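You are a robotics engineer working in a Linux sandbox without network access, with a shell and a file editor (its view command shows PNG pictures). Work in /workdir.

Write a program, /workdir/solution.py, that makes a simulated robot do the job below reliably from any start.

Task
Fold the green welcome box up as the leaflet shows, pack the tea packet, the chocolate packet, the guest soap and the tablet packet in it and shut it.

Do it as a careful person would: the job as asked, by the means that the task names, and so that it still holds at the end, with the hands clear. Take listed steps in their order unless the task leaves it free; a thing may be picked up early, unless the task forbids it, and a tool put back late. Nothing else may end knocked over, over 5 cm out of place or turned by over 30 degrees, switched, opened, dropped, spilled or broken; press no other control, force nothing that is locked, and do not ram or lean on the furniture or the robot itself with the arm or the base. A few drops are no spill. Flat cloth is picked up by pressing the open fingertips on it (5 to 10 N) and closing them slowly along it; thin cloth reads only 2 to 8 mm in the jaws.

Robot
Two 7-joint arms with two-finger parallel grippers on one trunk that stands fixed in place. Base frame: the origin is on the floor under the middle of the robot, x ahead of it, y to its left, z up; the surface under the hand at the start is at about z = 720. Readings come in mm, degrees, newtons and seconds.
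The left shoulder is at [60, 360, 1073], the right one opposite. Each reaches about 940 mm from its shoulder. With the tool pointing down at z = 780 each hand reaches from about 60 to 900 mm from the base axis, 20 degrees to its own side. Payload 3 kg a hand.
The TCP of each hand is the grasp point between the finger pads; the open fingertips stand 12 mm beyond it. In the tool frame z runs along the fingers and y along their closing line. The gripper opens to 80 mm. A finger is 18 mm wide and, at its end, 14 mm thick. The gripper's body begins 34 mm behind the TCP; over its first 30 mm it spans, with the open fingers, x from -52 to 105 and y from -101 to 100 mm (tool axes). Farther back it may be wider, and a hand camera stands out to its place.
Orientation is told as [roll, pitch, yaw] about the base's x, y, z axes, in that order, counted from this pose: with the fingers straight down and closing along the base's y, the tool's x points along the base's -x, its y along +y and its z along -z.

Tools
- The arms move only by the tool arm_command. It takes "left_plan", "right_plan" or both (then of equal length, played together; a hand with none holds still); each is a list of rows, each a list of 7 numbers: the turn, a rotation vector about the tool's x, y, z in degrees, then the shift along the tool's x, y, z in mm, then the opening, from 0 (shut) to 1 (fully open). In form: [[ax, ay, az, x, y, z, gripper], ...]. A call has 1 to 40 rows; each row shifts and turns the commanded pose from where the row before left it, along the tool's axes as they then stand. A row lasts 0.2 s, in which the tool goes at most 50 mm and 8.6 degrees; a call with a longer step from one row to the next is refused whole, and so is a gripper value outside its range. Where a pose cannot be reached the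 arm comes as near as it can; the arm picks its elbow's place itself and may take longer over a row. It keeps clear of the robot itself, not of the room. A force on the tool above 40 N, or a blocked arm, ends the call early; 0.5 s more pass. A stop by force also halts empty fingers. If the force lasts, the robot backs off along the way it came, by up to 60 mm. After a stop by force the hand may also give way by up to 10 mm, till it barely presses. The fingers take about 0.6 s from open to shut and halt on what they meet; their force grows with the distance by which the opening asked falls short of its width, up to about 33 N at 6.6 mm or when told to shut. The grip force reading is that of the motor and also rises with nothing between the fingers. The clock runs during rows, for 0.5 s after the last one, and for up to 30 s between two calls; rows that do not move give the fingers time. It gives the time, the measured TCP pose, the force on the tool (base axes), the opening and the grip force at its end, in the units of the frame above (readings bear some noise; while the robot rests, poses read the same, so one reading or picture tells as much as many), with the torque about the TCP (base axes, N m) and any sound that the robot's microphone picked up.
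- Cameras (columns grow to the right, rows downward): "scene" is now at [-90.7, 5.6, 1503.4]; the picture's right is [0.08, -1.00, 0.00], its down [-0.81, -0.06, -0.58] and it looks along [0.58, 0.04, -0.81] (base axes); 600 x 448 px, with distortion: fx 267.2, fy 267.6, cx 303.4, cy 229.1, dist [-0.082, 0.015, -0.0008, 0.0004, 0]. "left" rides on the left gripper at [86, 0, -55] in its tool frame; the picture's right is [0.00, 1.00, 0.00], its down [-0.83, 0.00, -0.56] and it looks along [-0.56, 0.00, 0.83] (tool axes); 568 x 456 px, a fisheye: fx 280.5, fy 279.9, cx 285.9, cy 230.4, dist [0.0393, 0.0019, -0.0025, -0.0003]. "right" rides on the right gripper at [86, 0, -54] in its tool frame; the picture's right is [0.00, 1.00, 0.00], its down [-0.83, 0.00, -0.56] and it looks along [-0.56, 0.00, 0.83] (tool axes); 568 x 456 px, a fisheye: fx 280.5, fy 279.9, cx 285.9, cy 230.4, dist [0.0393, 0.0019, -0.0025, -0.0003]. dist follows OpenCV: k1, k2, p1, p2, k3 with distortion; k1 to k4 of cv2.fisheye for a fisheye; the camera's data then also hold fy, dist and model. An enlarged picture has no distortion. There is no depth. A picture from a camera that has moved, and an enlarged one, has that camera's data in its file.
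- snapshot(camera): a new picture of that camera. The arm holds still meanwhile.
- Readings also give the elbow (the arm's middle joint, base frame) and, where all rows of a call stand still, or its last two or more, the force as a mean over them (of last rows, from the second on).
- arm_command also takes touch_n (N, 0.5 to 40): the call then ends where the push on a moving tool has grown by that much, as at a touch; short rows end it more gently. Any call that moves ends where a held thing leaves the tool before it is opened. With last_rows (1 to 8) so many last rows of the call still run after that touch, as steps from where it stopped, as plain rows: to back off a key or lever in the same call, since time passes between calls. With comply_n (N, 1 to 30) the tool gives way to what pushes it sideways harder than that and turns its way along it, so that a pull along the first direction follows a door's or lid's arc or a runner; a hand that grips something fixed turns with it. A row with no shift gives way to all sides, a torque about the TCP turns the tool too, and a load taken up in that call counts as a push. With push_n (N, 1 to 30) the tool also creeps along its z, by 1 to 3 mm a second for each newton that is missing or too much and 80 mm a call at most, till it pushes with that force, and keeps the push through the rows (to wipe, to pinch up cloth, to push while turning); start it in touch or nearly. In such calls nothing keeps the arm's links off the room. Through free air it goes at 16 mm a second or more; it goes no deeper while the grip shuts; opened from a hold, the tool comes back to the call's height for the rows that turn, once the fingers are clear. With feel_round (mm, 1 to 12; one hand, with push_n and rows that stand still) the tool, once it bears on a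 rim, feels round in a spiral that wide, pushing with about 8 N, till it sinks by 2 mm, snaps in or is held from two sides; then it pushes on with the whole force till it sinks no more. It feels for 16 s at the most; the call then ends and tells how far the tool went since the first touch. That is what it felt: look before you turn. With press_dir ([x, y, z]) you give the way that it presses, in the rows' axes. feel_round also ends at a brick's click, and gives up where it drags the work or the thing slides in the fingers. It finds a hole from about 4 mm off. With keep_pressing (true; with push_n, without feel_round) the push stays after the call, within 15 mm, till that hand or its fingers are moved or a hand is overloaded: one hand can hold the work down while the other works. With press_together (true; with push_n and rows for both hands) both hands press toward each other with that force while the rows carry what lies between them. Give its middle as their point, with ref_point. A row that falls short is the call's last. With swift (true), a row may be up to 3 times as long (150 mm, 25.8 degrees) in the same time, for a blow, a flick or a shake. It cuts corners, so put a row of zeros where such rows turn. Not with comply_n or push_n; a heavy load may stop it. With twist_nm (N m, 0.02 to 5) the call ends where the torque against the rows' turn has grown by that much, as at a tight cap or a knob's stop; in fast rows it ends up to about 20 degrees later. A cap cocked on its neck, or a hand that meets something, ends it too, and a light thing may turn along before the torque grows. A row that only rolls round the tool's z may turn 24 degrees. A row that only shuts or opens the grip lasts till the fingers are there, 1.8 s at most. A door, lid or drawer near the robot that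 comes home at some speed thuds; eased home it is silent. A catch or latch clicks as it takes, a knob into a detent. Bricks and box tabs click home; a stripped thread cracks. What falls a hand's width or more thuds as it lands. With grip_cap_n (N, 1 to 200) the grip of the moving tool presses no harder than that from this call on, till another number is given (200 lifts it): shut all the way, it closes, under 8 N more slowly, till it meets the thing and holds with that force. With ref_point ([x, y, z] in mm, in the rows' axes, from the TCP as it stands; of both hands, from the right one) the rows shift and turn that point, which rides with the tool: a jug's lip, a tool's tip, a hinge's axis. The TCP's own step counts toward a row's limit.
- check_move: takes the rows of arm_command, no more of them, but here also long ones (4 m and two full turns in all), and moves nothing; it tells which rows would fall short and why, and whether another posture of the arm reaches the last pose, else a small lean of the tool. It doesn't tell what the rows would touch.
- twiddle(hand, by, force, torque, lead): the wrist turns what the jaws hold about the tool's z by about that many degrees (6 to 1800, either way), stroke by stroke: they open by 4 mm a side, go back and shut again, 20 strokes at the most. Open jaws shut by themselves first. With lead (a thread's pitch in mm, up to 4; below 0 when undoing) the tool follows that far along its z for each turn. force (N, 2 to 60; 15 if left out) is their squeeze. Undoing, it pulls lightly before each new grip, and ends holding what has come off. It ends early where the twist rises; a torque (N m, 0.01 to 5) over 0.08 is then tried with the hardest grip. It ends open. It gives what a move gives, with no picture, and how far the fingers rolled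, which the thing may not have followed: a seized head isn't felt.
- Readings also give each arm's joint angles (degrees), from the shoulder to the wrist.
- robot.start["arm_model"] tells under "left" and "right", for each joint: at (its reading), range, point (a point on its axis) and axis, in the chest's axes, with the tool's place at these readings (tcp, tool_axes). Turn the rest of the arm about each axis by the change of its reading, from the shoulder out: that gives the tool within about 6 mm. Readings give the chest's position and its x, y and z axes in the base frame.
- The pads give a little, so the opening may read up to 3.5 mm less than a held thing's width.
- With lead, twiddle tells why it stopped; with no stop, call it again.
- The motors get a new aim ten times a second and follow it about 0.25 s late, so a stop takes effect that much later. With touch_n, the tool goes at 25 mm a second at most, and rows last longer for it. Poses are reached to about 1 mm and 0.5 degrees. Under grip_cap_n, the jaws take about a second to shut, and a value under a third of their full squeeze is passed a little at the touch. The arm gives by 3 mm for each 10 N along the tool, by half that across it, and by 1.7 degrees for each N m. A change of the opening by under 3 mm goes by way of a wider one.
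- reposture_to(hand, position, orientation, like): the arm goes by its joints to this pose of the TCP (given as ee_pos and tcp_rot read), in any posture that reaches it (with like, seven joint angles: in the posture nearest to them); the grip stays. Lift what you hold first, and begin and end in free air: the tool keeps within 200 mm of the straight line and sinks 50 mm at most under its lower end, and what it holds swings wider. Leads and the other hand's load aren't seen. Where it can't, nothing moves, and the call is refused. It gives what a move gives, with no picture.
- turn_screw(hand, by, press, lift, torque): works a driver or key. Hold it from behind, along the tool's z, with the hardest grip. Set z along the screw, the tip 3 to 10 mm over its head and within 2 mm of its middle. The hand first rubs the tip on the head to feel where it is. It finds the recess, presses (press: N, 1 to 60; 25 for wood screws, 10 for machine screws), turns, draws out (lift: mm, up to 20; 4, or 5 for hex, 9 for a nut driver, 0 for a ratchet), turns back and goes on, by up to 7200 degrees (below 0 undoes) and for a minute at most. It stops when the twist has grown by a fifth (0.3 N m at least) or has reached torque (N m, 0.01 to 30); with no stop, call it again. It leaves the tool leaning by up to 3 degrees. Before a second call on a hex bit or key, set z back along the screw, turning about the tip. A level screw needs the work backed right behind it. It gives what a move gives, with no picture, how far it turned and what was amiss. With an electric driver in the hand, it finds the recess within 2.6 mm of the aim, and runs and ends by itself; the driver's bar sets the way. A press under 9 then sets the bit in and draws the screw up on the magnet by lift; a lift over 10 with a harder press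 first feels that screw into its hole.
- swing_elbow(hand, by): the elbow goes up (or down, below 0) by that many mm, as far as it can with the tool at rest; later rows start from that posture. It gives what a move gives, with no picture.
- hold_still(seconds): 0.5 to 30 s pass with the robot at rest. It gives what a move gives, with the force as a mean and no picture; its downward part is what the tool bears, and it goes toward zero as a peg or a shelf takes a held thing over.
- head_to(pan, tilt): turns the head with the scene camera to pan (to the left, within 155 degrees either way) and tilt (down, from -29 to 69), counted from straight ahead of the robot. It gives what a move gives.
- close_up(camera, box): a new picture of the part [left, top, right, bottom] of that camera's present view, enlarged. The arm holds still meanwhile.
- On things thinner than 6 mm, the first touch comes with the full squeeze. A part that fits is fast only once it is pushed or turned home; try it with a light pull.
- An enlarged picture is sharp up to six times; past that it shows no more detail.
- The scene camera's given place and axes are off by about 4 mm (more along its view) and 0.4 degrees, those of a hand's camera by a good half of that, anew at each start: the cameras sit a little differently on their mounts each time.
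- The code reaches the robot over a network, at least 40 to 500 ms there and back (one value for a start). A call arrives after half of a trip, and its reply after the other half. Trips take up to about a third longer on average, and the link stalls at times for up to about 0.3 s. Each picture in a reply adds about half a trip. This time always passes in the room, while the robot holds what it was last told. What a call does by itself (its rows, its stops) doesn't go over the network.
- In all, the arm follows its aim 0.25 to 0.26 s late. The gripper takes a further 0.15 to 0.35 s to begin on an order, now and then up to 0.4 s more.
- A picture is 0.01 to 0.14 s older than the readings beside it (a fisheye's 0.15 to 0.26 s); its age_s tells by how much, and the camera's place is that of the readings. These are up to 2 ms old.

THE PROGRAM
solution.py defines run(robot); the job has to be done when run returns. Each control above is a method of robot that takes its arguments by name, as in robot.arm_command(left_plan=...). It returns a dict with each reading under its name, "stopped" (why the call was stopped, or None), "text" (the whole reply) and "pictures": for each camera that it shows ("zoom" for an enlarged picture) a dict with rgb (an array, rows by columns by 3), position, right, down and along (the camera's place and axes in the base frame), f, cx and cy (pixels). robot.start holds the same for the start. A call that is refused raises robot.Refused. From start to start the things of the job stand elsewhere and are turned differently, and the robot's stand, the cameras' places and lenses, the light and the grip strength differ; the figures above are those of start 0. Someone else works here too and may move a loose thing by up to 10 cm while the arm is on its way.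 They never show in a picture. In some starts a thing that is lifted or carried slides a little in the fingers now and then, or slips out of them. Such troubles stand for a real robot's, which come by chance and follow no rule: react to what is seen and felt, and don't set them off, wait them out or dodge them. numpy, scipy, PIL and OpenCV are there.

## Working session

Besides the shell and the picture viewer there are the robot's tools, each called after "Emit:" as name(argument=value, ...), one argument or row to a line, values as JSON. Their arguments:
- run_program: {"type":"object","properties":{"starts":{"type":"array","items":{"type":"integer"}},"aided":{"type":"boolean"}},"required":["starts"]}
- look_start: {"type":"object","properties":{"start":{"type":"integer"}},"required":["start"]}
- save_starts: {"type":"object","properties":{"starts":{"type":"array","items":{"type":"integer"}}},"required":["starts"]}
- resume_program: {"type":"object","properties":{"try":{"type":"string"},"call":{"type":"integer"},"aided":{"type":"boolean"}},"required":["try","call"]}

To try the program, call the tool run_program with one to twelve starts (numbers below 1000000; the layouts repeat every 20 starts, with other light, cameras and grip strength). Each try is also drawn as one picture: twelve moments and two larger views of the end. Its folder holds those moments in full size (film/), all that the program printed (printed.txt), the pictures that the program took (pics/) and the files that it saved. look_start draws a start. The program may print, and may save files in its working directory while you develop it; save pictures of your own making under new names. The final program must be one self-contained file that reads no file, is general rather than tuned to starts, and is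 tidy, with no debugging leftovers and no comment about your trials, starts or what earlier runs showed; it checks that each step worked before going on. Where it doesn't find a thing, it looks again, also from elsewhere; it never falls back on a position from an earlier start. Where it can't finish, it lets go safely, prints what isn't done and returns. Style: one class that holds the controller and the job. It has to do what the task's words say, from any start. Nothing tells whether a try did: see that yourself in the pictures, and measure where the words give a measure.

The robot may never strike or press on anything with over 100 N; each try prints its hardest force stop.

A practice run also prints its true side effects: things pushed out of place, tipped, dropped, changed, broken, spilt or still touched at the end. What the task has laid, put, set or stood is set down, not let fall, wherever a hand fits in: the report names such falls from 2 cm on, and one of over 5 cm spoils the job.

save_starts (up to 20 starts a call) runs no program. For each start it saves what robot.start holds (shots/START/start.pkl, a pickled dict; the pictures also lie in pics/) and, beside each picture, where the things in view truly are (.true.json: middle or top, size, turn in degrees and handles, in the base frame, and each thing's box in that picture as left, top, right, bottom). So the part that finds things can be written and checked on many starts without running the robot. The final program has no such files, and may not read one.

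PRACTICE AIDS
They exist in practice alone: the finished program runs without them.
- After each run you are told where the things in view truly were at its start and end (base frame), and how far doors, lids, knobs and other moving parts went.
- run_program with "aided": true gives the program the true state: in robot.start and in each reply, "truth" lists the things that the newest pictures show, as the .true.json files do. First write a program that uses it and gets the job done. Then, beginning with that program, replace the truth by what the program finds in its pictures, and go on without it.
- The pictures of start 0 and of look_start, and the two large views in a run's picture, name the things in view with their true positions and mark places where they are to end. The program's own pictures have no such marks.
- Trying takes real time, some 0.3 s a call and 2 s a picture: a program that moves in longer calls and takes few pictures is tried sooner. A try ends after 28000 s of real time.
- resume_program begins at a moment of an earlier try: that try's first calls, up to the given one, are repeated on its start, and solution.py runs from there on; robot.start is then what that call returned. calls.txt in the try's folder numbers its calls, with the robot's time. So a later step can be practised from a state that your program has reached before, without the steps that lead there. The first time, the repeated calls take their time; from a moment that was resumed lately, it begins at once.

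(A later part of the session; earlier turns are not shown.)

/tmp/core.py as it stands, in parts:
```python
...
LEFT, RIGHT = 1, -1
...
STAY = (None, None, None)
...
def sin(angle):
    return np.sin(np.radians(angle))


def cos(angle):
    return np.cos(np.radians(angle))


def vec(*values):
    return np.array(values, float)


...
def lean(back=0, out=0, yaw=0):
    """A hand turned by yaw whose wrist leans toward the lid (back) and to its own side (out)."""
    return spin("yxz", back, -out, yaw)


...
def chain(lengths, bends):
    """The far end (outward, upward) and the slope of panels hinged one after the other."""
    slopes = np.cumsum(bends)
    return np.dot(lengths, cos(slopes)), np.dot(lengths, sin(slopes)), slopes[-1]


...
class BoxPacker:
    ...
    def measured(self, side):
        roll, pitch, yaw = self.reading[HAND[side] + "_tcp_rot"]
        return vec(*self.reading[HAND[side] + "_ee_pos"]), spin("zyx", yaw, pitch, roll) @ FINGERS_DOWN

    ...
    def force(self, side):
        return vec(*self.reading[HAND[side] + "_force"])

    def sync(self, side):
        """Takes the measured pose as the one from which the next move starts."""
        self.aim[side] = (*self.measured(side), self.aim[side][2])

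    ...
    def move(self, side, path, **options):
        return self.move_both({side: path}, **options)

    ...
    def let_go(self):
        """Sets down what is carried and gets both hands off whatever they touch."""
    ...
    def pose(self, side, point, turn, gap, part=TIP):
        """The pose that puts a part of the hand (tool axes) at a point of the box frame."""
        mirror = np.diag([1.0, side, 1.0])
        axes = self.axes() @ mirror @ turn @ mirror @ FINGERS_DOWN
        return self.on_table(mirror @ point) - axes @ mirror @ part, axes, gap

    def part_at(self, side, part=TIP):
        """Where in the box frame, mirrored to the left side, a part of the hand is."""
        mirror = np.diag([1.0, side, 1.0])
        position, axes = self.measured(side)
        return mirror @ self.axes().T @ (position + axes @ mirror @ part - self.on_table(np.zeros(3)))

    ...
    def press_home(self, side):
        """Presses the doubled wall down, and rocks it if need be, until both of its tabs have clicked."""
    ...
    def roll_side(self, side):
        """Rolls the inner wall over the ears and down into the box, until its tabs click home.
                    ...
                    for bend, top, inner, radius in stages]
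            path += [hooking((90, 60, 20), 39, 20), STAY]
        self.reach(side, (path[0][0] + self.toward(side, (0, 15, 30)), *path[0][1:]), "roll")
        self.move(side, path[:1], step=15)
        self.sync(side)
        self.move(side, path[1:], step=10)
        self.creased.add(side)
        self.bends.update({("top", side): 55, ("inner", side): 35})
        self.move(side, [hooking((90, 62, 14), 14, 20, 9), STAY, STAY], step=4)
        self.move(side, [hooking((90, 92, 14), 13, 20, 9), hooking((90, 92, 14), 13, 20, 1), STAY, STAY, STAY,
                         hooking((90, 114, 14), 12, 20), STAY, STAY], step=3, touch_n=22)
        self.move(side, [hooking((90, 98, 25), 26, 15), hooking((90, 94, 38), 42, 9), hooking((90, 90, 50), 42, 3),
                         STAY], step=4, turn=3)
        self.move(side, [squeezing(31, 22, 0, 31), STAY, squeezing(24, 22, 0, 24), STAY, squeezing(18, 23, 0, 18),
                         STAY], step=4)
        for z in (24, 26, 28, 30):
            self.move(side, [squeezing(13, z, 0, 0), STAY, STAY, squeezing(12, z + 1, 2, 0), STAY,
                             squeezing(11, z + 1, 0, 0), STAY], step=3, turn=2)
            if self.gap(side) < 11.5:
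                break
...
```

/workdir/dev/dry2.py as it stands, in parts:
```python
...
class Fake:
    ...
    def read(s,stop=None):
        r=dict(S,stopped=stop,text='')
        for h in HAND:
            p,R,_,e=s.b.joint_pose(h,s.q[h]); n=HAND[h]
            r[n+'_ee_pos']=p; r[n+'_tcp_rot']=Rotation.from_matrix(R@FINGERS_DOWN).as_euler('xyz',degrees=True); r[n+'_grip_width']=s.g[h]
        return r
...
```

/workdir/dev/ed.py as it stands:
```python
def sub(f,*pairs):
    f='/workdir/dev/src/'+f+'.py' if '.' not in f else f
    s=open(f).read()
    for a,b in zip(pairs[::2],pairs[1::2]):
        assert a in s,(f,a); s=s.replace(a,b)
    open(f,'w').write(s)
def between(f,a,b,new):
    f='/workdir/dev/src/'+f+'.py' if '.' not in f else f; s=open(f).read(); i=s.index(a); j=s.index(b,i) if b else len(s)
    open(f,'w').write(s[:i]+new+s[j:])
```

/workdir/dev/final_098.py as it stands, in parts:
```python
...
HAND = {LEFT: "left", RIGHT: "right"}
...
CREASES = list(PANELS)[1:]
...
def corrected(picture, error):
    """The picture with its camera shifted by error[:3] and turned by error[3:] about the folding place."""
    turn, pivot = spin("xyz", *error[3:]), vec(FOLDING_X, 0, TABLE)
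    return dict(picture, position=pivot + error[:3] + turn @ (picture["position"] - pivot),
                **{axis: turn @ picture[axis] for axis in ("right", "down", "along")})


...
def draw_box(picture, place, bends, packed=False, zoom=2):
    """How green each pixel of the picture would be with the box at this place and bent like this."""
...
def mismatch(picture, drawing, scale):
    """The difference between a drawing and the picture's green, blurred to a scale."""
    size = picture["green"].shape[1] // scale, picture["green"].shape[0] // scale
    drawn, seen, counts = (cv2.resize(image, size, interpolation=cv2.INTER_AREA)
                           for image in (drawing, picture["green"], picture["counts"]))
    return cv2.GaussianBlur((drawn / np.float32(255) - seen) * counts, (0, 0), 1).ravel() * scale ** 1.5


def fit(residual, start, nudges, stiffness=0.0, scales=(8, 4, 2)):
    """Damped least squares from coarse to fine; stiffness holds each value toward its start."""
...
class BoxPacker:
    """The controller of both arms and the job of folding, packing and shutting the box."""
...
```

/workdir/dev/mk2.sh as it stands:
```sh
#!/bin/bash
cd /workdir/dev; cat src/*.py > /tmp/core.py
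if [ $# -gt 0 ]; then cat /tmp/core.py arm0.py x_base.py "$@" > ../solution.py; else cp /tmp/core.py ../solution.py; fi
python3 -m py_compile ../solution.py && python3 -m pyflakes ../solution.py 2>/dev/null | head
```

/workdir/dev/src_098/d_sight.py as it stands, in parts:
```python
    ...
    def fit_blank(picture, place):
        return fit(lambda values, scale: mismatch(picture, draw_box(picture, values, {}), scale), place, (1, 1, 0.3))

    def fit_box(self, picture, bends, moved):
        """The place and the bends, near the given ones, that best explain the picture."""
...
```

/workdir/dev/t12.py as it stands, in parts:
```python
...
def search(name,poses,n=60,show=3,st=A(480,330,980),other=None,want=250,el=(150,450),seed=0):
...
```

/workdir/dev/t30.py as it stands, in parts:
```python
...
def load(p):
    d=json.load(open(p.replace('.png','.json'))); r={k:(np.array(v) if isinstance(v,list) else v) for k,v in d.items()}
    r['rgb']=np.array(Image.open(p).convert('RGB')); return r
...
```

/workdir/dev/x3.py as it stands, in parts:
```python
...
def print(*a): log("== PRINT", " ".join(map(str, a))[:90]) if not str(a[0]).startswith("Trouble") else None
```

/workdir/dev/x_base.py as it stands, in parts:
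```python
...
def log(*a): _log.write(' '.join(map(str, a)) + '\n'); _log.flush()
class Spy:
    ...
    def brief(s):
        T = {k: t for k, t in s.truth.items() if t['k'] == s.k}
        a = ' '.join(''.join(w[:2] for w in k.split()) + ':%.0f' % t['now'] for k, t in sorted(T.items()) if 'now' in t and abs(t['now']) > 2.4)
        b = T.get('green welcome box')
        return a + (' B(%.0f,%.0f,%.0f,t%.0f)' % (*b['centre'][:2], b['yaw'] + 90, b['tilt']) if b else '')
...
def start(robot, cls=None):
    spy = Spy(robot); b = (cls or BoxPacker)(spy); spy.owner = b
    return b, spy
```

```bash
cd /workdir/dev; ls ../runs | tail -32 | tr '\n' ' '; cat > xr.py <<'EOF'
def on_inner_wall(bends, radius):
    v, z, slope = chain((59.1, 6.75, radius), bends)
    return vec(-10, 98.3 + v + 1.5 * sin(slope), 1.5 + z - 1.5 * cos(slope))
class T(BoxPacker):
    def hooking(s, bends, radius, out, clearance=0):
        point = on_inner_wall(bends, radius)
        gap = (99.8 + clearance - point[1]) / cos(out)
        return s.pose(RIGHT, point, lean(0, out), gap, (0, -gap / 2, 12))
    def squeezing(s, width, z, out, gap):
        return s.pose(RIGHT, vec(-10, 99.8, z), lean(0, out), gap, (0, width / 2, 12))
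    def finish(self):
        side = RIGHT; hooking = self.hooking; squeezing = self.squeezing
        self.move(side, [hooking((90, 98, 25), 26, 15), hooking((90, 94, 38), 42, 9), hooking((90, 90, 50), 42, 3),
                         STAY], step=4, turn=3)
        self.move(side, [squeezing(31, 22, 0, 31), STAY, squeezing(24, 22, 0, 24), STAY, squeezing(18, 23, 0, 18),
                         STAY], step=4)
        for z in (24, 26, 28, 30):
            self.move(side, [squeezing(13, z, 0, 0), STAY, STAY, squeezing(12, z + 1, 2, 0), STAY,
                             squeezing(11, z + 1, 0, 0), STAY], step=3, turn=2)
            if self.gap(side) < 11.5:
                break
        self.sync(side)
        self.move(side, [squeezing(self.gap(side), self.part_at(side)[2], 0, 0), STAY, STAY], grip_cap_n=10)
        self.press_home(side)
def run(robot):
    b, spy = start(robot, T)
    b.place = vec(b.measured(RIGHT)[0][0] + 10, 0, 0); log('place', b.place, 'left', b.measured(LEFT)[0], b.force(LEFT), 'right', b.part_at(RIGHT), spy.brief())
    b.aim[RIGHT] = b.hooking((90, 60, 20), 39, 20)
    try: test(b, RIGHT, b.hooking)
    except Exception: log(traceback.format_exc()[-300:])
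    log('locked', b.locked)
EOF
cat > xt.py <<'EOF'
def test(b, side, hooking):
    b.move(side, [STAY])
    b.move(side, [hooking((90, 62, 14), 14, 20, 9), STAY, STAY], step=4)
    if not b.move(side, [hooking((90, 92, 14), 13, 20, 9)], step=3, touch_n=22):
        if not b.move(side, [hooking((90, 92, 14), 13, 20, 1), STAY, STAY, STAY], step=3, touch_n=22):
            b.move(side, [hooking((90, 114, 14), 12, 20), STAY, STAY], step=3, touch_n=22)
    b.finish()
EOF
./mk2.sh xr.py xt.py
```

```text
095_start49 095_start51 095_start53 095_start54 096_start60 096_start63 096_start64 096_start68 096_start75 096_start76 096_start77 096_start79 097_start80 097_start81 097_start83 097_start87 097_start88 097_start90 097_start92 097_start96 097_start98 097_start99 098_start102 098_start104 098_start105 098_start106 098_start109 098_start111 098_start113 098_start114 098_start115 098_start117 
```

Emit:
resume_program(
  try="098_start114",
  call=308,
  aided=true,
)

```text
start 114: the program ran to its end; ended at 757 s after 15 calls; force stops 2, the hardest at 40 N; side effects: wb box front is still touched; wb box right side is still touched; wb box right inner is still touched; wb box right roll is still touched; picture: runs/099_start114/film.png
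truly, at the start (base frame, mm): green welcome box middle [552.0, 18.0, 721.0], turned 144.0 degrees; tea packet middle [598.0, 398.0, 731.0], turned 12.0 degrees; green welcome box inside top [549.0, 14.0, 723.0], turned 144.0 degrees; chocolate packet middle [641.0, 224.0, 728.0], turned -158.0 degrees; guest soap middle [625.0, -278.0, 729.0], turned 164.0 degrees; tablet packet middle [633.0, -381.0, 729.0], turned 102.0 degrees; green welcome box left lid wing middle [539.0, -185.0, 721.0], turned to 0.0 degrees (shut 90.0, open 0.0); green welcome box tuck flap middle [404.0, -185.0, 721.0], turned to -0.0 degrees (shut 90.0, open 0.0); green welcome box left back ear middle [599.0, -121.0, 721.0], turned to 0.0 degrees (shut 90.0, open 0.0); green welcome box lid middle [451.0, -120.0, 721.0], turned to -0.0 degrees (shut 90.0, open 0.0); green welcome box right front ear middle [505.0, 157.0, 721.0], turned to -0.0 degrees (shut 90.0, open 0.0); green welcome box back wall middle [501.0, -52.0, 721.0], turned to -0.0 degrees (shut 90.0, open 0.0); green welcome box left outer wall middle [655.0, -58.0, 721.0], turned to -0.0 degrees (shut 90.0, open 0.0); green welcome box left wall top middle [682.0, -77.0, 721.0], turned to 0.0 degrees (shut 90.0, open 0.0); green welcome box left inner wall middle [708.0, -96.0, 721.0], turned to 0.0 degrees (shut 90.0, open 0.0); green welcome box front wall middle [602.0, 87.0, 721.0], turned to 0.0 degrees (shut 90.0, open 0.0)
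truly, at the end (base frame, mm): green welcome box middle [508.0, 1.0, 721.0], turned -90.0 degrees; tea packet middle [598.0, 398.0, 731.0], turned 12.0 degrees; green welcome box inside top [512.0, 1.0, 723.0], turned -90.0 degrees; chocolate packet middle [701.0, 336.0, 728.0], turned 178.0 degrees; guest soap middle [536.0, -336.0, 729.0], turned 180.0 degrees; tablet packet middle [633.0, -381.0, 729.0], turned 102.0 degrees; green welcome box right outer wall middle [507.0, -97.0, 751.0], turned to 89.9 degrees (shut 90.0, open 0.0); green welcome box right inner wall middle [507.0, -91.0, 754.0], turned to 110.5 degrees (shut 90.0, open 0.0); green welcome box right front ear middle [477.0, -94.0, 749.0], turned to 89.5 degrees (shut 90.0, open 0.0); green welcome box right wall top middle [507.0, -94.0, 782.0], turned to 69.5 degrees (shut 90.0, open 0.0); green welcome box left front ear middle [477.0, 97.0, 749.0], turned to 87.6 degrees (shut 90.0, open 0.0); green welcome box right back ear middle [543.0, -94.0, 753.0], turned to 89.5 degrees (shut 90.0, open 0.0); green welcome box front wall middle [452.0, 1.0, 751.0], turned to 91.4 degrees (shut 90.0, open 0.0); green welcome box left outer wall middle [508.0, 119.0, 743.0], turned to 47.3 degrees (shut 90.0, open 0.0); green welcome box left wall top middle [508.0, 142.0, 767.0], turned to 1.1 degrees (shut 90.0, open 0.0); green welcome box left back ear middle [543.0, 100.0, 753.0], turned to 79.6 degrees (shut 90.0, open 0.0)
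truly, parts that move: green welcome box left lid wing turns from 90 (shut) to 0 (open) degrees: 0 at the start, -1.3 to 0.1 on the way, -1.2 at the end; green welcome box tuck flap turns from 90 (shut) to 0 (open) degrees: -0 at the start, -0 to 4.5 on the way, 1.4 at the end; green welcome box left back ear turns from 90 (shut) to 0 (open) degrees: 0 at the start, -1.1 to 136.2 on the way, 79.6 at the end; green welcome box lid turns from 90 (shut) to 0 (open) degrees: -0 at the start, -0 to 16.5 on the way, 4.9 at the end; green welcome box right front ear turns from 90 (shut) to 0 (open) degrees: -0 at the start, -0 to 131.3 on the way, 89.5 at the end; green welcome box back wall turns from 90 (shut) to 0 (open) degrees: -0 at the start, -0.3 to 89 on the way, 78.1 at the end; green welcome box left outer wall turns from 90 (shut) to 0 (open) degrees: -0 at the start, -0 to 99.8 on the way, 47.3 at the end; green welcome box left wall top turns from 90 (shut) to 0 (open) degrees: 0 at the start, -0.5 to 12.9 on the way, 1.1 at the end
```

```bash
cd /workdir/dev; cp ../solution.py /tmp/test_sol.py; cp final_098.py ../solution.py; d=$(ls -td ../runs/* | head -1); echo $d; cut -c1-330 $d/log.txt
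```

```text
../runs/099_start114
place [503.9   0.    0. ] left [452.1  67.  757.3] [-1.8  2.1 15.4] right [-9.9 78.3 63.2] frwa:92 lebaea:77 lefrea:88 leouwa:47 ribaea:99 rifrea:90 riinwa:15 riouwa:90 riwato:63 B(508,7,1,t0)
1 t729.5 test r[-10.  -78.4  63.1] F[-0. -0.  2.] g48.5  frwa:92 lebaea:77 lefrea:88 leouwa:47 ribaea:99 rifrea:90 riinwa:14 riouwa:90 riwato:63 B(508,7,1,t0)
2 t731.5 test r[-10.4 -94.6  62.9] F[0. 1. 2.] g31.6  frwa:92 lebaea:77 lefrea:88 leouwa:47 ribaea:84 rifrea:90 riinwa:12 riouwa:74 riwato:80 B(508,6,1,t0)
3 t732.8 test r[-10.  -92.8  58.3] F[-6.  2. 18.] g32.9  frwa:92 lebaea:77 lefrea:88 leouwa:47 ribaea:87 rifrea:90 riinwa:43 riouwa:77 riwato:61 B(508,6,1,t0)
4 t734.4 test r[ -9.9 -90.2  58.2] F[-4. -3. 14.] g26.5  frwa:92 lebaea:77 lefrea:88 leouwa:47 ribaea:89 rifrea:89 riinwa:66 riouwa:79 riwato:44 B(508,6,1,t0)
5 t736.3 test r[ -9.7 -89.5  56.9] F[-6.  1. 24.] g21.9  frwa:92 lebaea:77 lefrea:88 leouwa:47 ribaea:87 rifrea:89 riinwa:101 riouwa:83 riwato:16 B(508,6,1,t0)
6 t738.8 test.finish r[-10.4 -81.4  28.2] F[-0.  1.  0.] g36.2  frwa:92 lebaea:77 lefrea:88 leouwa:47 ribaea:89 rifrea:90 riinwa:101 riouwa:89 riwato:48 B(508,6,1,t0)
7 t741.3 test.finish r[-10.1 -86.9  22.4] F[-0. 10.  0.] g19.5  frwa:92 lebaea:77 lefrea:88 leouwa:47 ribaea:89 rifrea:90 riinwa:114 riouwa:90 riwato:51 B(508,3,0,t0)
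8 t743.2 test.finish r[-10.6 -92.   23.4] F[-1.  8. -2.] g8.8  frwa:92 lebaea:77 lefrea:88 leouwa:47 ribaea:90 rifrea:90 riinwa:123 riouwa:90 riwato:56 B(507,3,0,t1)
9 t744.4 test.finish r[-10.1 -93.9  23.5] F[-2. 11. -3.] g9.6  frwa:92 lebaea:78 lefrea:88 leouwa:47 ribaea:90 rifrea:90 riinwa:122 riouwa:90 riwato:56 B(508,1,0,t1)
10 t747.0 test.press_home r[ -8.6 -94.2  18.6] F[-8.  4. 28.] g8.9  frwa:92 lebaea:78 lefrea:88 leouwa:47 ribaea:90 rifrea:90 riinwa:120 riouwa:90 riwato:60 B(508,1,0,t0)
11 t748.1 test.press_home r[ -8.7 -94.2  18.7] F[-0. 10.  3.] g8.9  frwa:92 lebaea:79 lefrea:88 leouwa:47 ribaea:90 rifrea:90 riinwa:119 riouwa:90 riwato:60 B(508,1,0,t0)
12 t750.9 test.press_home r[ -8.5 -94.   17.9] F[-8.  5. 28.] g9.3  frwa:91 lebaea:79 lefrea:88 leouwa:47 ribaea:90 rifrea:90 riinwa:113 riouwa:90 riwato:67 B(508,1,0,t0)
13 t752.0 test.press_home r[ -8.5 -94.   18. ] F[-1. 10.  4.] g9.3  frwa:92 lebaea:79 lefrea:88 leouwa:47 ribaea:90 rifrea:90 riinwa:113 riouwa:90 riwato:67 B(508,1,0,t0)
14 t755.6 test.press_home r[ -7.8 -93.9  17.7] F[-6.  4. 30.] g9.3  frwa:91 lebaea:80 lefrea:88 leouwa:47 ribaea:90 rifrea:90 riinwa:110 riouwa:90 riwato:70 B(508,1,0,t0)
15 t756.7 test.press_home r[ -8.4 -94.3  17.7] F[ 1. 10.  3.] g9.3  frwa:91 lebaea:80 lefrea:88 leouwa:47 ribaea:90 rifrea:90 riinwa:110 riouwa:90 riwato:70 B(508,1,0,t0)
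locked set()
```

```bash
cd /workdir/dev; for s in 80 81 83 87 88 90 92 96 98 99; do echo "-- $s $(grep 'fold_back' ../runs/097_start$s/log.txt | grep -o 'bawa:[0-9]*' | cut -c6- | sort -n | tail -1)"; awk '/STEP roll in the right/{n++} n==1' ../runs/097_start$s/log.txt | grep -E "roll_side.brace|roll_side.press |^[0-9]+ t[0-9.]+ roll_side r|press_home" | python3 -c "
import sys,re
o=[]
for l in list(sys.stdin)[:19]:
    g=lambda k:(re.search(' '+k+r':(-?\d+)',l) or [0,'?'])[1]
    B=re.search(r'B\((\d+),(-?\d+)',l)
    o.append('%s/%s/%s%s'%(g('bawa'),g('lebaea'),B[2] if B else '?','C'*l.count('click')))
print(' '.join(o))"; done; grep -E "roll_side" ../runs/097_start80/log.txt | sed -n 8,22p | cut -c1-200; grep -o "bawa:[0-9]*" ../runs/099_start114/log.txt | head -3
```

```text
-- 80 77
64/76/0 64/76/0 64/76/0 64/76/1 65/76/1 88/85/1 88/84/1 88/84/1 88/84/1 88/84/1 88/84/1 ?/?/1 ?/?/1 ?/?/1 ?/84/1 ?/84/1 ?/84/0 ?/84/0 ?/84/0CC
-- 81 78
64/76/0 65/76/0 65/76/0 65/76/0 65/76/1 89/85/0 89/85/1 89/85/1 89/85/1 89/85/1 89/85/1 ?/85/1 ?/85/1 ?/85/1 ?/84/2
-- 83 78
64/75/0 65/75/0 65/75/2 65/75/2 66/75/2 89/85/1 89/86/1 89/86/1 89/86/1 89/86/1 89/86/1 ?/86/1 ?/86/1 ?/86/1 ?/86/1 ?/86/1 ?/86/1 ?/85/4
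-- 87 78
64/76/-1 64/76/-1 64/76/-1 65/76/0 66/76/0 89/85/0 89/85/-1 89/85/-1 89/85/-2 89/86/-2 89/86/-2 ?/87/0 ?/87/0 ?/87/0 ?/84/1
-- 88 78
66/76/0 66/76/0 66/76/0 66/76/1 66/76/2 90/87/1 90/87/1 90/86/1 90/86/1 90/86/1 90/87/1 ?/86/1 ?/86/1 ?/87/1 ?/87/0 ?/87/0 ?/87/0 ?/87/0 ?/87/0CC
-- 90 78
65/76/-1 66/76/-1 66/76/-1 66/76/0 66/76/0 90/86/0 90/86/0 90/86/0 90/86/0 90/86/-1 90/87/-1 ?/89/1 ?/89/1 ?/88/1 ?/88/1 ?/88/1 ?/88/0 ?/88/0 ?/88/0CC
-- 92 79
67/78/1 68/78/1 68/78/1 68/77/2 68/77/2 89/86/2 89/86/3 89/86/3 89/86/3 89/86/2 89/86/2 ?/?/3 ?/?/3 ?/86/2 ?/86/2 ?/86/2 ?/86/2 ?/86/1 ?/86/1CC
-- 96 77
65/75/-2 65/75/-1 65/75/-2 65/75/0 66/75/0 87/84/0 87/84/0 87/84/-1 87/84/-1 87/84/-1 87/84/-1 ?/?/-1 ?/?/-1 ?/?/-1 ?/84/-1 ?/84/0 ?/84/0 ?/84/0 ?/84/0CC
-- 98 78
64/78/0 65/78/0 65/78/0 65/78/2 65/78/2 89/86/1 89/86/2 89/86/1 89/86/1 89/86/1 89/86/1 ?/?/1 ?/?/1 ?/?/1 ?/86/1 ?/86/1 ?/86/1 ?/86/1 ?/86/1CC
-- 99 74
63/75/0 ?/75/0 ?/?/0 ?/?/0 ?/?/0 ?/?/-4 ?/?/-5 ?/75/-5 ?/75/-5
276 t655.1 roll_side.brace l[-62.4  62.2  38.9] F[-1.  0.  6.] g2.8  bawa:64 frwa:81 lebaea:76 lefrea:80 leouwa:51 li:6 rifrea:79 B(501,0,0,t0)
277 t657.0 roll_side.brace l[-62.4  62.3  39. ] F[ 0. -0. -1.] g7.8  bawa:64 frwa:75 lebaea:76 lefrea:76 leouwa:50 li:6 rifrea:75 B(504,0,-1,t0)
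278 t660.2 roll_side.brace l[-59.8  61.1  25.6] F[ 0. -0.  1.] g7.7 STOP 13 (left hand): F touch; the commanded pose now lies on bawa:64 frwa:74 lebaea:76 lefrea:76 leouwa:50 li:6 rifrea:75 B(504,0,-1
279 t661.4 roll_side.brace l[-59.7  61.   26.6] F[1. 0. 3.] g2.8  bawa:64 frwa:82 lebaea:76 lefrea:79 leouwa:49 li:6 rifrea:79 B(502,1,0,t0)
280 t662.7 roll_side.reposture r[ 559.7 -249.3 1010. ] F[1. 0. 0.] g27.8 J[ 11.  -2.   1. 130.  -0.  52.  12.]  bawa:64 frwa:82 lebaea:76 lefrea:79 leouwa:49 li:6 rifrea:79 B(501,1,0,t0)
281 t663.8 roll_side.reach r[  59.5 -202.9  261.5] F[-0. -0.  0.] g0.0 J[ 14.   1.   4. 129.   0.  49.  17.]  bawa:64 frwa:82 lebaea:76 lefrea:79 leouwa:49 li:6 rifrea:79 B(501,1,0,t0)
282 t665.8 roll_side.brace r[162.7 -50.4 192.4] F[1. 0. 0.] g0.0  bawa:65 frwa:82 lebaea:76 lefrea:79 leouwa:49 li:6 B(501,1,0,t0)
283 t668.2 roll_side.brace r[ 52.3 -50.4 195.1] F[1. 0. 0.] g0.0  bawa:88 frwa:82 lebaea:85 lefrea:79 leouwa:49 li:9 B(501,1,0,t0)
284 t670.0 roll_side.brace l[-54.7  61.8  28.2] F[-1.  1.  6.] g2.8  bawa:88 frwa:91 lebaea:84 lefrea:87 leouwa:48 li:10 B(502,1,0,t1)
285 t671.2 roll_side.press l[-54.6  61.5  26.7] F[-3. -0. 14.] g2.8  bawa:88 frwa:91 lebaea:84 lefrea:87 leouwa:48 li:10 B(502,1,0,t0)
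286 t673.0 roll_side.brace r[100.9 -51.5 195.4] F[ 1. -1. -0.] g0.0  bawa:88 frwa:91 lebaea:84 lefrea:87 leouwa:48 li:8 B(503,1,0,t0)
287 t675.7 roll_side.brace r[   1.2 -199.1  257.7] F[-1.  1. -0.] g0.0  bawa:88 frwa:91 lebaea:84 lefrea:88 leouwa:48 li:8 rifrea:87 B(503,1,0,t0)
288 t676.9 roll_side.park r[  58.6 -251.3  276.3] F[1. 1. 1.] g0.0  bawa:88 frwa:91 lebaea:84 lefrea:88 leouwa:48 li:8 rifrea:87 B(503,1,0,t0)
289 t678.1 roll_side.reposture r[ 470.6 -290.  1010.3] F[0. 0. 0.] g0.0 J[ 10. -18.  -1. 148.  -0.  50.  10.]  bawa:88 frwa:91 lebaea:84 lefrea:88 leouwa:48 li:8 rifrea:88 B(503,1,0,t0)
290 t681.2 roll_side.reposture r[ 490.7 -260.  1010.1] F[ 0.  0. -0.] g0.0 J[-42. -21.  48. 143.  43.  58. -22.]  bawa:88 frwa:91 lebaea:84 lefrea:88 leouwa:48 li:8 rifrea:88 B(503,1,0,t0)
```

```bash
cd /workdir/dev; cat > xt.py <<'EOF'
def test(b, side, hooking):
    b.move(side, [hooking((90, 62, 16), 30, 32, 2), hooking((90, 62, 14), 14, 32, 4), STAY, STAY], step=4, turn=3)
    if not b.move(side, [hooking((90, 92, 14), 13, 32, 4)], step=3, touch_n=22):
        if not b.move(side, [hooking((90, 92, 14), 13, 32, 0), STAY, STAY, STAY], step=3, touch_n=22):
            b.move(side, [hooking((90, 114, 14), 12, 26), STAY, STAY], step=3, touch_n=22)
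    b.finish()
EOF
./mk2.sh xr.py xt.py
```

```text
(no output)
```

Emit:
resume_program(
  try="098_start114",
  call=308,
  aided=true,
)

```text
start 114: the program ran to its end; ended at 757 s after 14 calls; force stops 0; side effects: wb box front is still touched; wb box right side is still touched; wb box right inner is still touched; wb box right roll is still touched; picture: runs/100_start114/film.png
truly, at the start (base frame, mm): green welcome box middle [552.0, 18.0, 721.0], turned 144.0 degrees; tea packet middle [598.0, 398.0, 731.0], turned 12.0 degrees; green welcome box inside top [549.0, 14.0, 723.0], turned 144.0 degrees; chocolate packet middle [641.0, 224.0, 728.0], turned -158.0 degrees; guest soap middle [625.0, -278.0, 729.0], turned 164.0 degrees; tablet packet middle [633.0, -381.0, 729.0], turned 102.0 degrees; green welcome box left lid wing middle [539.0, -185.0, 721.0], turned to 0.0 degrees (shut 90.0, open 0.0); green welcome box tuck flap middle [404.0, -185.0, 721.0], turned to -0.0 degrees (shut 90.0, open 0.0); green welcome box left back ear middle [599.0, -121.0, 721.0], turned to 0.0 degrees (shut 90.0, open 0.0); green welcome box lid middle [451.0, -120.0, 721.0], turned to -0.0 degrees (shut 90.0, open 0.0); green welcome box right front ear middle [505.0, 157.0, 721.0], turned to -0.0 degrees (shut 90.0, open 0.0); green welcome box back wall middle [501.0, -52.0, 721.0], turned to -0.0 degrees (shut 90.0, open 0.0); green welcome box left outer wall middle [655.0, -58.0, 721.0], turned to -0.0 degrees (shut 90.0, open 0.0); green welcome box left wall top middle [682.0, -77.0, 721.0], turned to 0.0 degrees (shut 90.0, open 0.0); green welcome box left inner wall middle [708.0, -96.0, 721.0], turned to 0.0 degrees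 (shut 90.0, open 0.0); green welcome box front wall middle [602.0, 87.0, 721.0], turned to 0.0 degrees (shut 90.0, open 0.0)
truly, at the end (base frame, mm): green welcome box middle [507.0, 1.0, 721.0], turned -90.0 degrees; tea packet middle [598.0, 398.0, 731.0], turned 12.0 degrees; green welcome box inside top [511.0, 1.0, 723.0], turned -90.0 degrees; chocolate packet middle [701.0, 336.0, 728.0], turned 178.0 degrees; guest soap middle [536.0, -336.0, 729.0], turned 180.0 degrees; tablet packet middle [633.0, -381.0, 729.0], turned 102.0 degrees; green welcome box right outer wall middle [507.0, -97.0, 751.0], turned to 90.0 degrees (shut 90.0, open 0.0); green welcome box right inner wall middle [507.0, -91.0, 754.0], turned to 111.0 degrees (shut 90.0, open 0.0); green welcome box right front ear middle [476.0, -94.0, 749.0], turned to 89.6 degrees (shut 90.0, open 0.0); green welcome box right wall top middle [507.0, -94.0, 782.0], turned to 69.0 degrees (shut 90.0, open 0.0); green welcome box left front ear middle [477.0, 97.0, 749.0], turned to 87.6 degrees (shut 90.0, open 0.0); green welcome box right back ear middle [542.0, -94.0, 753.0], turned to 89.6 degrees (shut 90.0, open 0.0); green welcome box front wall middle [451.0, 2.0, 751.0], turned to 91.4 degrees (shut 90.0, open 0.0); green welcome box left outer wall middle [508.0, 120.0, 743.0], turned to 47.3 degrees (shut 90.0, open 0.0); green welcome box left wall top middle [508.0, 142.0, 767.0], turned to 1.1 degrees (shut 90.0, open 0.0); green welcome box left back ear middle [543.0, 101.0, 753.0], turned to 79.5 degrees (shut 90.0, open 0.0)
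truly, parts that move: green welcome box left lid wing turns from 90 (shut) to 0 (open) degrees: 0 at the start, 0 to 0 on the way, 0 at the end; green welcome box tuck flap turns from 90 (shut) to 0 (open) degrees: -0 at the start, -0 to -0 on the way, -0 at the end; green welcome box left back ear turns from 90 (shut) to 0 (open) degrees: 0 at the start, 0 to 79.5 on the way, 79.5 at the end; green welcome box lid turns from 90 (shut) to 0 (open) degrees: -0 at the start, -0 to -0 on the way, -0 at the end; green welcome box right front ear turns from 90 (shut) to 0 (open) degrees: -0 at the start, -0 to 90 on the way, 89.6 at the end; green welcome box back wall turns from 90 (shut) to 0 (open) degrees: -0 at the start, -0 to -0 on the way, -0 at the end; green welcome box left outer wall turns from 90 (shut) to 0 (open) degrees: -0 at the start, -0 to 47.3 on the way, 47.3 at the end; green welcome box left wall top turns from 90 (shut) to 0 (open) degrees: 0 at the start, 0 to 1.2 on the way, 1.1 at the end
```

```bash
cd /workdir/dev; cp final_098.py ../solution.py; d=$(ls -td ../runs/* | head -1); echo $d; cut -c1-330 $d/log.txt
```

```text
../runs/100_start114
place [503.9   0.    0. ] left [452.1  67.  757.3] [-1.8  2.1 15.4] right [-9.9 78.3 63.2] frwa:92 lebaea:77 lefrea:88 leouwa:47 ribaea:99 rifrea:90 riinwa:15 riouwa:90 riwato:63 B(508,7,1,t0)
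1 t731.1 test r[-10.  -92.   60.6] F[-0. -0.  3.] g29.3  frwa:92 lebaea:77 lefrea:88 leouwa:47 ribaea:86 rifrea:89 riinwa:11 riouwa:78 riwato:76 B(508,6,1,t0)
2 t732.5 test r[ -9.8 -90.7  54.7] F[-2.  2. 17.] g31.0  frwa:92 lebaea:77 lefrea:88 leouwa:47 ribaea:86 rifrea:89 riinwa:48 riouwa:80 riwato:58 B(508,6,1,t0)
3 t734.4 test r[ -9.9 -88.6  54.4] F[-1.  2. 15.] g26.0  frwa:92 lebaea:77 lefrea:88 leouwa:47 ribaea:87 rifrea:89 riinwa:67 riouwa:82 riwato:47 B(508,6,1,t0)
4 t736.0 test r[ -9.9 -86.7  54.4] F[-2.  2.  5.] g15.9 STOP 4 (right hand): the held thing left the tool; the comma frwa:92 lebaea:77 lefrea:88 leouwa:47 ribaea:89 rifrea:90 riinwa:126 riouwa:90 riwato:5 B(508,6,0,t0)
5 t739.5 test.finish r[ -9.4 -81.5  26.6] F[ 0.  1. -0.] g37.2  frwa:92 lebaea:77 lefrea:88 leouwa:47 ribaea:89 rifrea:90 riinwa:106 riouwa:89 riwato:42 B(508,6,0,t0)
6 t741.5 test.finish r[ -9.8 -86.9  22.3] F[-2. 10. -0.] g20.0  frwa:92 lebaea:77 lefrea:88 leouwa:47 ribaea:89 rifrea:90 riinwa:117 riouwa:90 riwato:48 B(507,3,0,t0)
7 t743.4 test.finish r[ -9.8 -92.7  23. ] F[-1.  8. -3.] g9.1  frwa:92 lebaea:77 lefrea:88 leouwa:47 ribaea:90 rifrea:90 riinwa:123 riouwa:90 riwato:55 B(507,2,0,t1)
8 t744.6 test.finish r[-10.3 -93.1  23. ] F[-1. 11. -2.] g9.5  frwa:92 lebaea:77 lefrea:88 leouwa:47 ribaea:90 rifrea:90 riinwa:122 riouwa:90 riwato:56 B(507,1,0,t1)
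9 t747.1 test.press_home r[ -9.3 -93.8  18.7] F[-8.  5. 28.] g9.2  frwa:92 lebaea:78 lefrea:88 leouwa:47 ribaea:90 rifrea:90 riinwa:120 riouwa:90 riwato:59 B(507,1,0,t0)
10 t748.3 test.press_home r[ -9.3 -93.8  18.8] F[-1.  8.  4.] g9.1  frwa:92 lebaea:78 lefrea:88 leouwa:47 ribaea:90 rifrea:90 riinwa:120 riouwa:90 riwato:60 B(507,1,0,t0)
11 t751.0 test.press_home r[ -8.7 -93.9  18.1] F[-8.  3. 28.] g9.2  frwa:92 lebaea:79 lefrea:88 leouwa:47 ribaea:90 rifrea:90 riinwa:114 riouwa:90 riwato:66 B(507,1,0,t0)
12 t752.2 test.press_home r[ -9.  -94.   18.3] F[2. 9. 3.] g9.2  frwa:92 lebaea:79 lefrea:88 leouwa:47 ribaea:90 rifrea:90 riinwa:114 riouwa:90 riwato:66 B(507,1,0,t0)
13 t755.8 test.press_home r[ -8.3 -93.9  17.8] F[-6.  3. 29.] g9.3  frwa:91 lebaea:80 lefrea:88 leouwa:47 ribaea:90 rifrea:90 riinwa:111 riouwa:90 riwato:69 B(507,1,0,t0)
14 t756.9 test.press_home r[ -8.5 -93.9  18. ] F[1. 8. 3.] g9.3  frwa:91 lebaea:80 lefrea:88 leouwa:47 ribaea:90 rifrea:90 riinwa:111 riouwa:90 riwato:69 B(507,1,0,t0)
locked set()
```

```bash
cd /workdir/dev; python3 -c "
from PIL import Image
i=Image.open('../runs/098_start104/film.png'); i.crop((0,600,1280,1000)).save('/tmp/e104.png')"; sed -n '/def head_picture/,$p' src/d_sight.py | head -5; grep -n "def \|head_error" src/d_sight.py; sed -n '/def calibrate/,/^$/p;/def look_at_box/,/^    def [a-k,m-z]/p' src/d_sight.py; grep -n "head_error" src/*.py
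```

```text
4:    def close_up(self, camera, box):
9:    def head_look(self, spot, half_width):
21:        return corrected(picture, self.head_error)
23:    def raise_hands(self):
28:    def misfit(self, picture, place, bends, scale=4):
31:    def guess_place(self, picture, bends, turns):
47:    def fit_blank(picture, place):
50:    def fit_box(self, picture, bends, moved):
58:        def split(values):
61:        def residual(values, scale):
67:    def look_at_box(self, expected=None):
80:    def fixed(self, crease):
86:    def calibrate(self):
102:                self.head_error = fit(
108:    def find_table_edge(self, picture):
117:    def find_leaflet(self, picture):
133:    def open_table(self, spots):
143:    def head_views(self):
149:    def hand_views(self):
158:    def find_packets(self):
172:    def survey(self):
177:        self.other_green, self.head_error = None, np.zeros(6)
184:        self.find_table_edge(corrected(wide, self.head_error))
185:        self.find_leaflet(corrected(wide, self.head_error))
    def look_at_box(self, expected=None):
        """Measures the box's place and bends, both for a step that has worked and for one that has not."""
        self.park(LEFT, RIGHT)
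        expected = expected or {}
        guesses = [(self.bends, ())] + [({**self.bends, **expected}, moved) for moved in ((), expected) if expected]
        for _ in range(3):
            picture, before = self.head_look(self.place[:2] + (90, 0), 105), self.place
            self.place, self.bends = min((self.fit_box(picture, *guess) for guess in guesses),
                                         key=lambda found: self.misfit(picture, *found, 2))
            if np.linalg.norm(self.place[:2] - before[:2]) < 25:
                break
        self.place[2] = wrap(self.place[2])

    def fixed(self, crease):
    def calibrate(self):
        """Takes the head camera's mounting error from two opposite hand-camera views of the blank."""
        for _ in range(4):
            middle = placed(BLANK_MIDDLE, self.place)
            before = self.fit_blank(self.head_look(middle, 100), self.place)
            views = []
            for yaws in ((50,), (-40, -130)):
                turns = [spin("zy", yaw, 15) @ FINGERS_DOWN for yaw in yaws]
                self.move(LEFT, [(vec(*middle, 1120) - axes @ HAND_CAMERA, axes, 80) for axes in turns] + [STAY],
                          step=49)
                views.append(self.fit_blank(self.close_up("left", (110, 20, 460, 285)), before))
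            self.raise_hands()
            picture, place = self.head_look(middle, 100), np.mean(views, 0)
            self.place = self.fit_blank(picture, self.guess_place(picture, {}, range(-60, 61, 10)))
            if np.abs(self.place - before).max() < 2 and np.abs(views[0] - views[1]).max() < 20:
                self.place = place
                self.head_error = fit(
                    lambda error, scale: mismatch(picture, draw_box(corrected(picture, error), place, {}), scale),
                    np.zeros(6), (1, 1, 1, 0.3, 0.3, 0.3), (0, 0, 0, 5, 5, 5))
                return
        raise RuntimeError("the cameras do not agree on where the blank lies")

src/c_motion.py:29:        self.head_error = np.zeros(6)
src/d_sight.py:21:        return corrected(picture, self.head_error)
src/d_sight.py:102:                self.head_error = fit(
src/d_sight.py:177:        self.other_green, self.head_error = None, np.zeros(6)
src/d_sight.py:184:        self.find_table_edge(corrected(wide, self.head_error))
src/d_sight.py:185:        self.find_leaflet(corrected(wide, self.head_error))
```

View /tmp/e104.png

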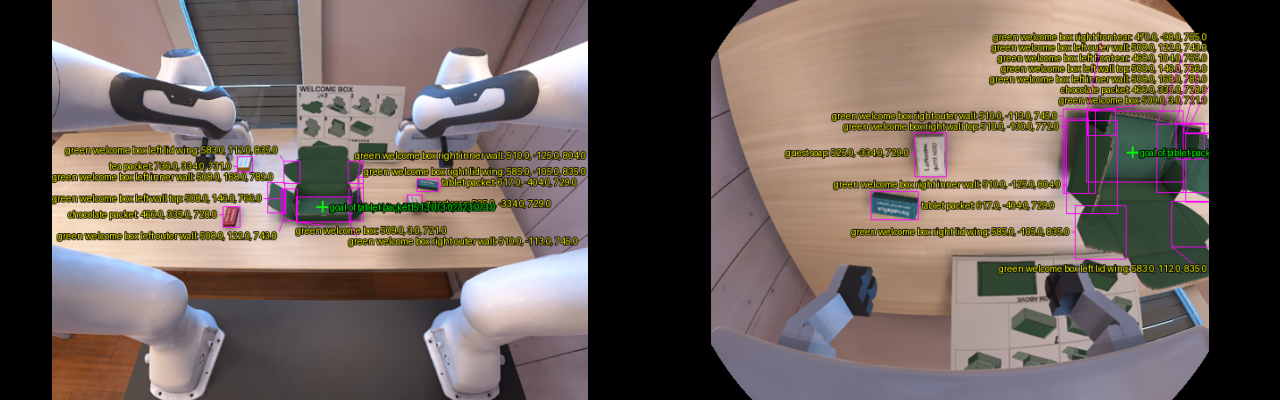

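```bash
cd /workdir/dev; sed -n 4,22p src/d_sight.py; sed -n 50,66p src/d_sight.py; sed -n 172,186p src/d_sight.py; cat > off.py <<'EOF'
import sys, json, glob
exec(open('final_098.py').read())
from PIL import Image
np.set_printoptions(precision=1, suppress=True)
run_, truth = sys.argv[1], eval(sys.argv[2])
fs = sorted(glob.glob('../runs/%s/pics/*_zoom.json' % run_))
def pic(f):
    d = json.load(open(f)); d = {k: (np.array(v) if isinstance(v, list) else v) for k, v in d.items()}
    d['rgb'] = np.array(Image.open(f[:-4] + 'png').convert('RGB')); return d
class R:
    k = 0
    def close_up(s, **kw): return {'pictures': {'zoom': pic(fs[s.k])}}
b = BoxPacker.__new__(BoxPacker); b.robot = R(); b.other_green = None; b.head_error = np.zeros(6); b.locked = set(); b.packed = []; b.creased = set()
b.bends = dict.fromkeys(CREASES, 0.0)
def P(k):
    b.robot.k = k; return b.close_up('scene', (0, 0, 1, 1))
head = [k for k, f in enumerate(fs[:6]) if json.load(open(f))['position'][2] > 1400]
hand = [k for k in range(6) if k not in head][:2]
v = [b.fit_blank(P(k), vec(*truth)) for k in hand]; place = np.mean(v, 0)
p = P(hand[1] + 1)
print('hand', *[x - truth for x in v], 'mean', place - truth, 'raw head', b.fit_blank(p, vec(*truth)) - truth)
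e = fit(lambda error, scale: mismatch(p, draw_box(corrected(p, error), place, {}), scale), np.zeros(6), (1, 1, 1, 0.3, 0.3, 0.3), (0, 0, 0, 5, 5, 5))
print('error', e)
bends = {**b.bends, 'front': 75., 'back': 65., 'lid': 6.}
for s in HAND: bends.update({('front ear', s): 77., ('back ear', s): 77., ('outer', s): 49.})
for k in eval(sys.argv[3]):
    b.place = vec(506, 1, 0); bb = dict(bends)
    if k == -1: bb.update({('top', RIGHT): 40., ('inner', RIGHT): float(sys.argv[4])})
    pl, bb = b.fit_box(corrected(P(k), e), bb, ())
    print(fs[k][-13:], pl, {str(k): round(x) for k, x in bb.items() if abs(x) > 20})
EOF
(python3 off.py 098_start114 "(552,18,-126)" "(-7,-6,-1)" 73 2>&1 | tail -8)
```

```text
    def close_up(self, camera, box):
        picture = self.robot.close_up(camera=camera, box=[int(edge) for edge in box])["pictures"]["zoom"]
        green = greenness(picture["rgb"])
        return dict(picture, green=green, counts=np.ones_like(green))

    def head_look(self, spot, half_width):
        """An enlarged head picture about a spot of the table, with the leaflet's green left out."""
        middle = project(self.head_view, vec(*spot, TABLE))
        half = vec(half_width, 0.75 * half_width)
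        middle = np.clip(middle, half, self.head_view["rgb"].shape[1::-1] - half)
        picture = self.close_up("scene", np.r_[middle - half, middle + half])
        if self.other_green:
            earlier, mask = self.other_green
            rows, columns = np.indices(picture["green"].shape)
            rays = np.dstack([columns - picture["cx"], rows - picture["cy"], np.full(rows.shape, picture["f"])])
            points = picture["position"] + rays @ [picture[axis] for axis in ("right", "down", "along")]
            picture["counts"] -= cv2.remap(mask, np.float32(project(earlier, points)), None, cv2.INTER_NEAREST)
        return corrected(picture, self.head_error)

    def fit_box(self, picture, bends, moved):
        """The place and the bends, near the given ones, that best explain the picture."""
        place = self.guess_place(picture, bends, range(-60, 61, 10))
        for name in moved:
            bends = min(({**bends, name: angle} for angle in (bends[name], *range(0, 131, 10))),
                        key=lambda bends: self.misfit(picture, place, bends))
        names = [name for name in CREASES if not self.fixed(name)]

        def split(values):
            return values[:3], {**bends, **dict(zip(names, np.maximum(values[3:], -4)))}

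        def residual(values, scale):
            return mismatch(picture, draw_box(picture, *split(values), bool(self.packed)), scale)

        return split(fit(residual, np.r_[place, [bends[name] for name in names]],
                         [1, 1, 0.3] + [1.5] * len(names), [0, 0, 0] + [0.8] * len(names)))

    def survey(self):
        """Finds the blank, the table's edge and the leaflet."""
        self.raise_hands()
        self.reading = self.robot.head_to(pan=0, tilt=52)
        self.head_view = self.robot.snapshot(camera="scene")["pictures"]["scene"]
        self.other_green, self.head_error = None, np.zeros(6)
        wide = self.head_look((500, 0), 170)
        self.place = vec(FOLDING_X, 0, 0)
        self.place = self.fit_blank(wide, self.guess_place(wide, {}, range(0, 360, 10)))
        blank = cv2.dilate(draw_box(wide, self.place, {}, zoom=1), np.ones((9, 9))) > 0
        self.other_green = wide, cv2.dilate(np.float32((wide["green"] > 0.3) & ~blank), np.ones((5, 5)))
        self.calibrate()
        self.find_table_edge(corrected(wide, self.head_error))
        self.find_leaflet(corrected(wide, self.head_error))
hand [-0.5 -2.6 -0.1] [-0.   1.5 -0.1] mean [-0.3 -0.5 -0.1] raw head [-7.3 -5.1 -0.1]
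error [6.7 4.6 0.3 0.6 0.2 0.3]
290_zoom.json [506.6   2.   -1.2] {'front': 71, 'back': 63, "('front ear', 1)": 78, "('back ear', 1)": 81, "('outer', 1)": 52, "('front ear', -1)": 79, "('back ear', -1)": 86}
323_zoom.json [508.6   0.8   0.8] {'front': 70, 'back': 63, "('front ear', 1)": 78, "('back ear', 1)": 78, "('outer', 1)": 50, "('front ear', -1)": 81, "('back ear', -1)": 90, "('outer', -1)": 75}
570_zoom.json [507.9   1.   -0.3] {'front': 75, 'back': 74, "('front ear', 1)": 78, "('back ear', 1)": 78, "('outer', 1)": 43, "('front ear', -1)": 77, "('back ear', -1)": 77, "('outer', -1)": 55, "('top', -1)": 41, "('inner', -1)": 74}
```

```bash
cd /workdir/runs; python3 -c "
from PIL import Image
fs=['098_start114/pics/%s_zoom.png'%n for n in ('290','323','372','570')]
ims=[Image.open(f).convert('RGB') for f in fs]; w,h=ims[0].size
o=Image.new('RGB',(2*w,2*h))
for i,m in enumerate(ims): o.paste(m.point(lambda v:min(255,int(255*(v/255)**0.6))),((i%2)*w,(i//2)*h))
o.save('/tmp/z.png')"; ls 098_start114/film
```

```text
00_0s.png
01_64s.png
02_87s.png
03_158s.png
04_199s.png
05_286s.png
06_360s.png
07_512s.png
08_632s.png
09_877s.png
10_1028s.png
11_1160s.png
```

View /tmp/z.png

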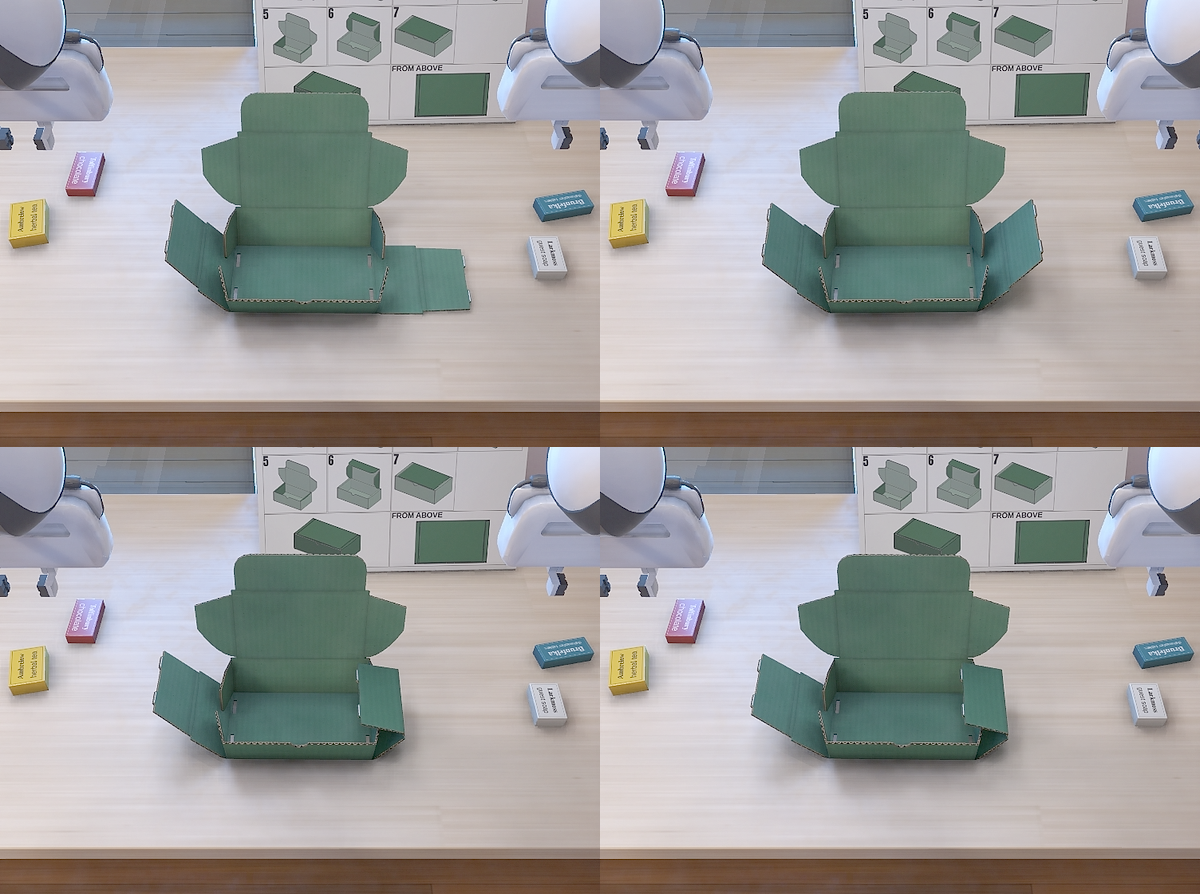

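```bash
cd /workdir/dev; python3 - <<'EOF'
from ed import *
sub('g_walls','''        self.move(side, [hooking((90, 62, 14), 14, 20, 9), STAY, STAY], step=4)
        self.move(side, [hooking((90, 92, 14), 13, 20, 9), hooking((90, 92, 14), 13, 20, 1), STAY, STAY, STAY,
                         hooking((90, 114, 14), 12, 20), STAY, STAY], step=3, touch_n=22)
''','''        self.move(side, [hooking((90, 62, 16), 28, 28, 2), hooking((90, 62, 14), 14, 28, 5), STAY, STAY],
                  step=4, turn=3)
        self.move(side, [hooking((90, 92, 14), 13, 28, 5), hooking((90, 92, 14), 13, 24, 1), STAY, STAY, STAY,
                         hooking((90, 114, 14), 12, 20), STAY, STAY], step=3, turn=3, touch_n=22)
''')
EOF
cat > xt.py <<'EOF'
def test(b, side, hooking):
    b.table_edge = 250; b.leaflet = (vec(800, 0), vec(1, 0)); b.working_place = lambda: vec(505, 0, 0)
    b.pressing.add(LEFT); b.arrival_gap = {LEFT: 38, RIGHT: 52}
    b.let_go()
    b.robot.snapshot(camera='scene'); T = b.robot.truth; t = T['green welcome box']
    b.place = vec(*t['centre'][:2], t['yaw'] + 90); log(b.place, b.robot.brief())
    b.bends.update({'front': T['front wall']['now'], 'back': 65, ('outer', LEFT): 48, ('outer', RIGHT): T['right outer wall']['now'], ('top', RIGHT): T['right wall top']['now'], ('inner', RIGHT): T['right inner wall']['now']})
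    b.creased.add(RIGHT)
    b.withdraw = lambda *a, **k: None
    b.roll_side(RIGHT)
EOF
./mk2.sh xr.py xt.py
```

```text
(no output)
```

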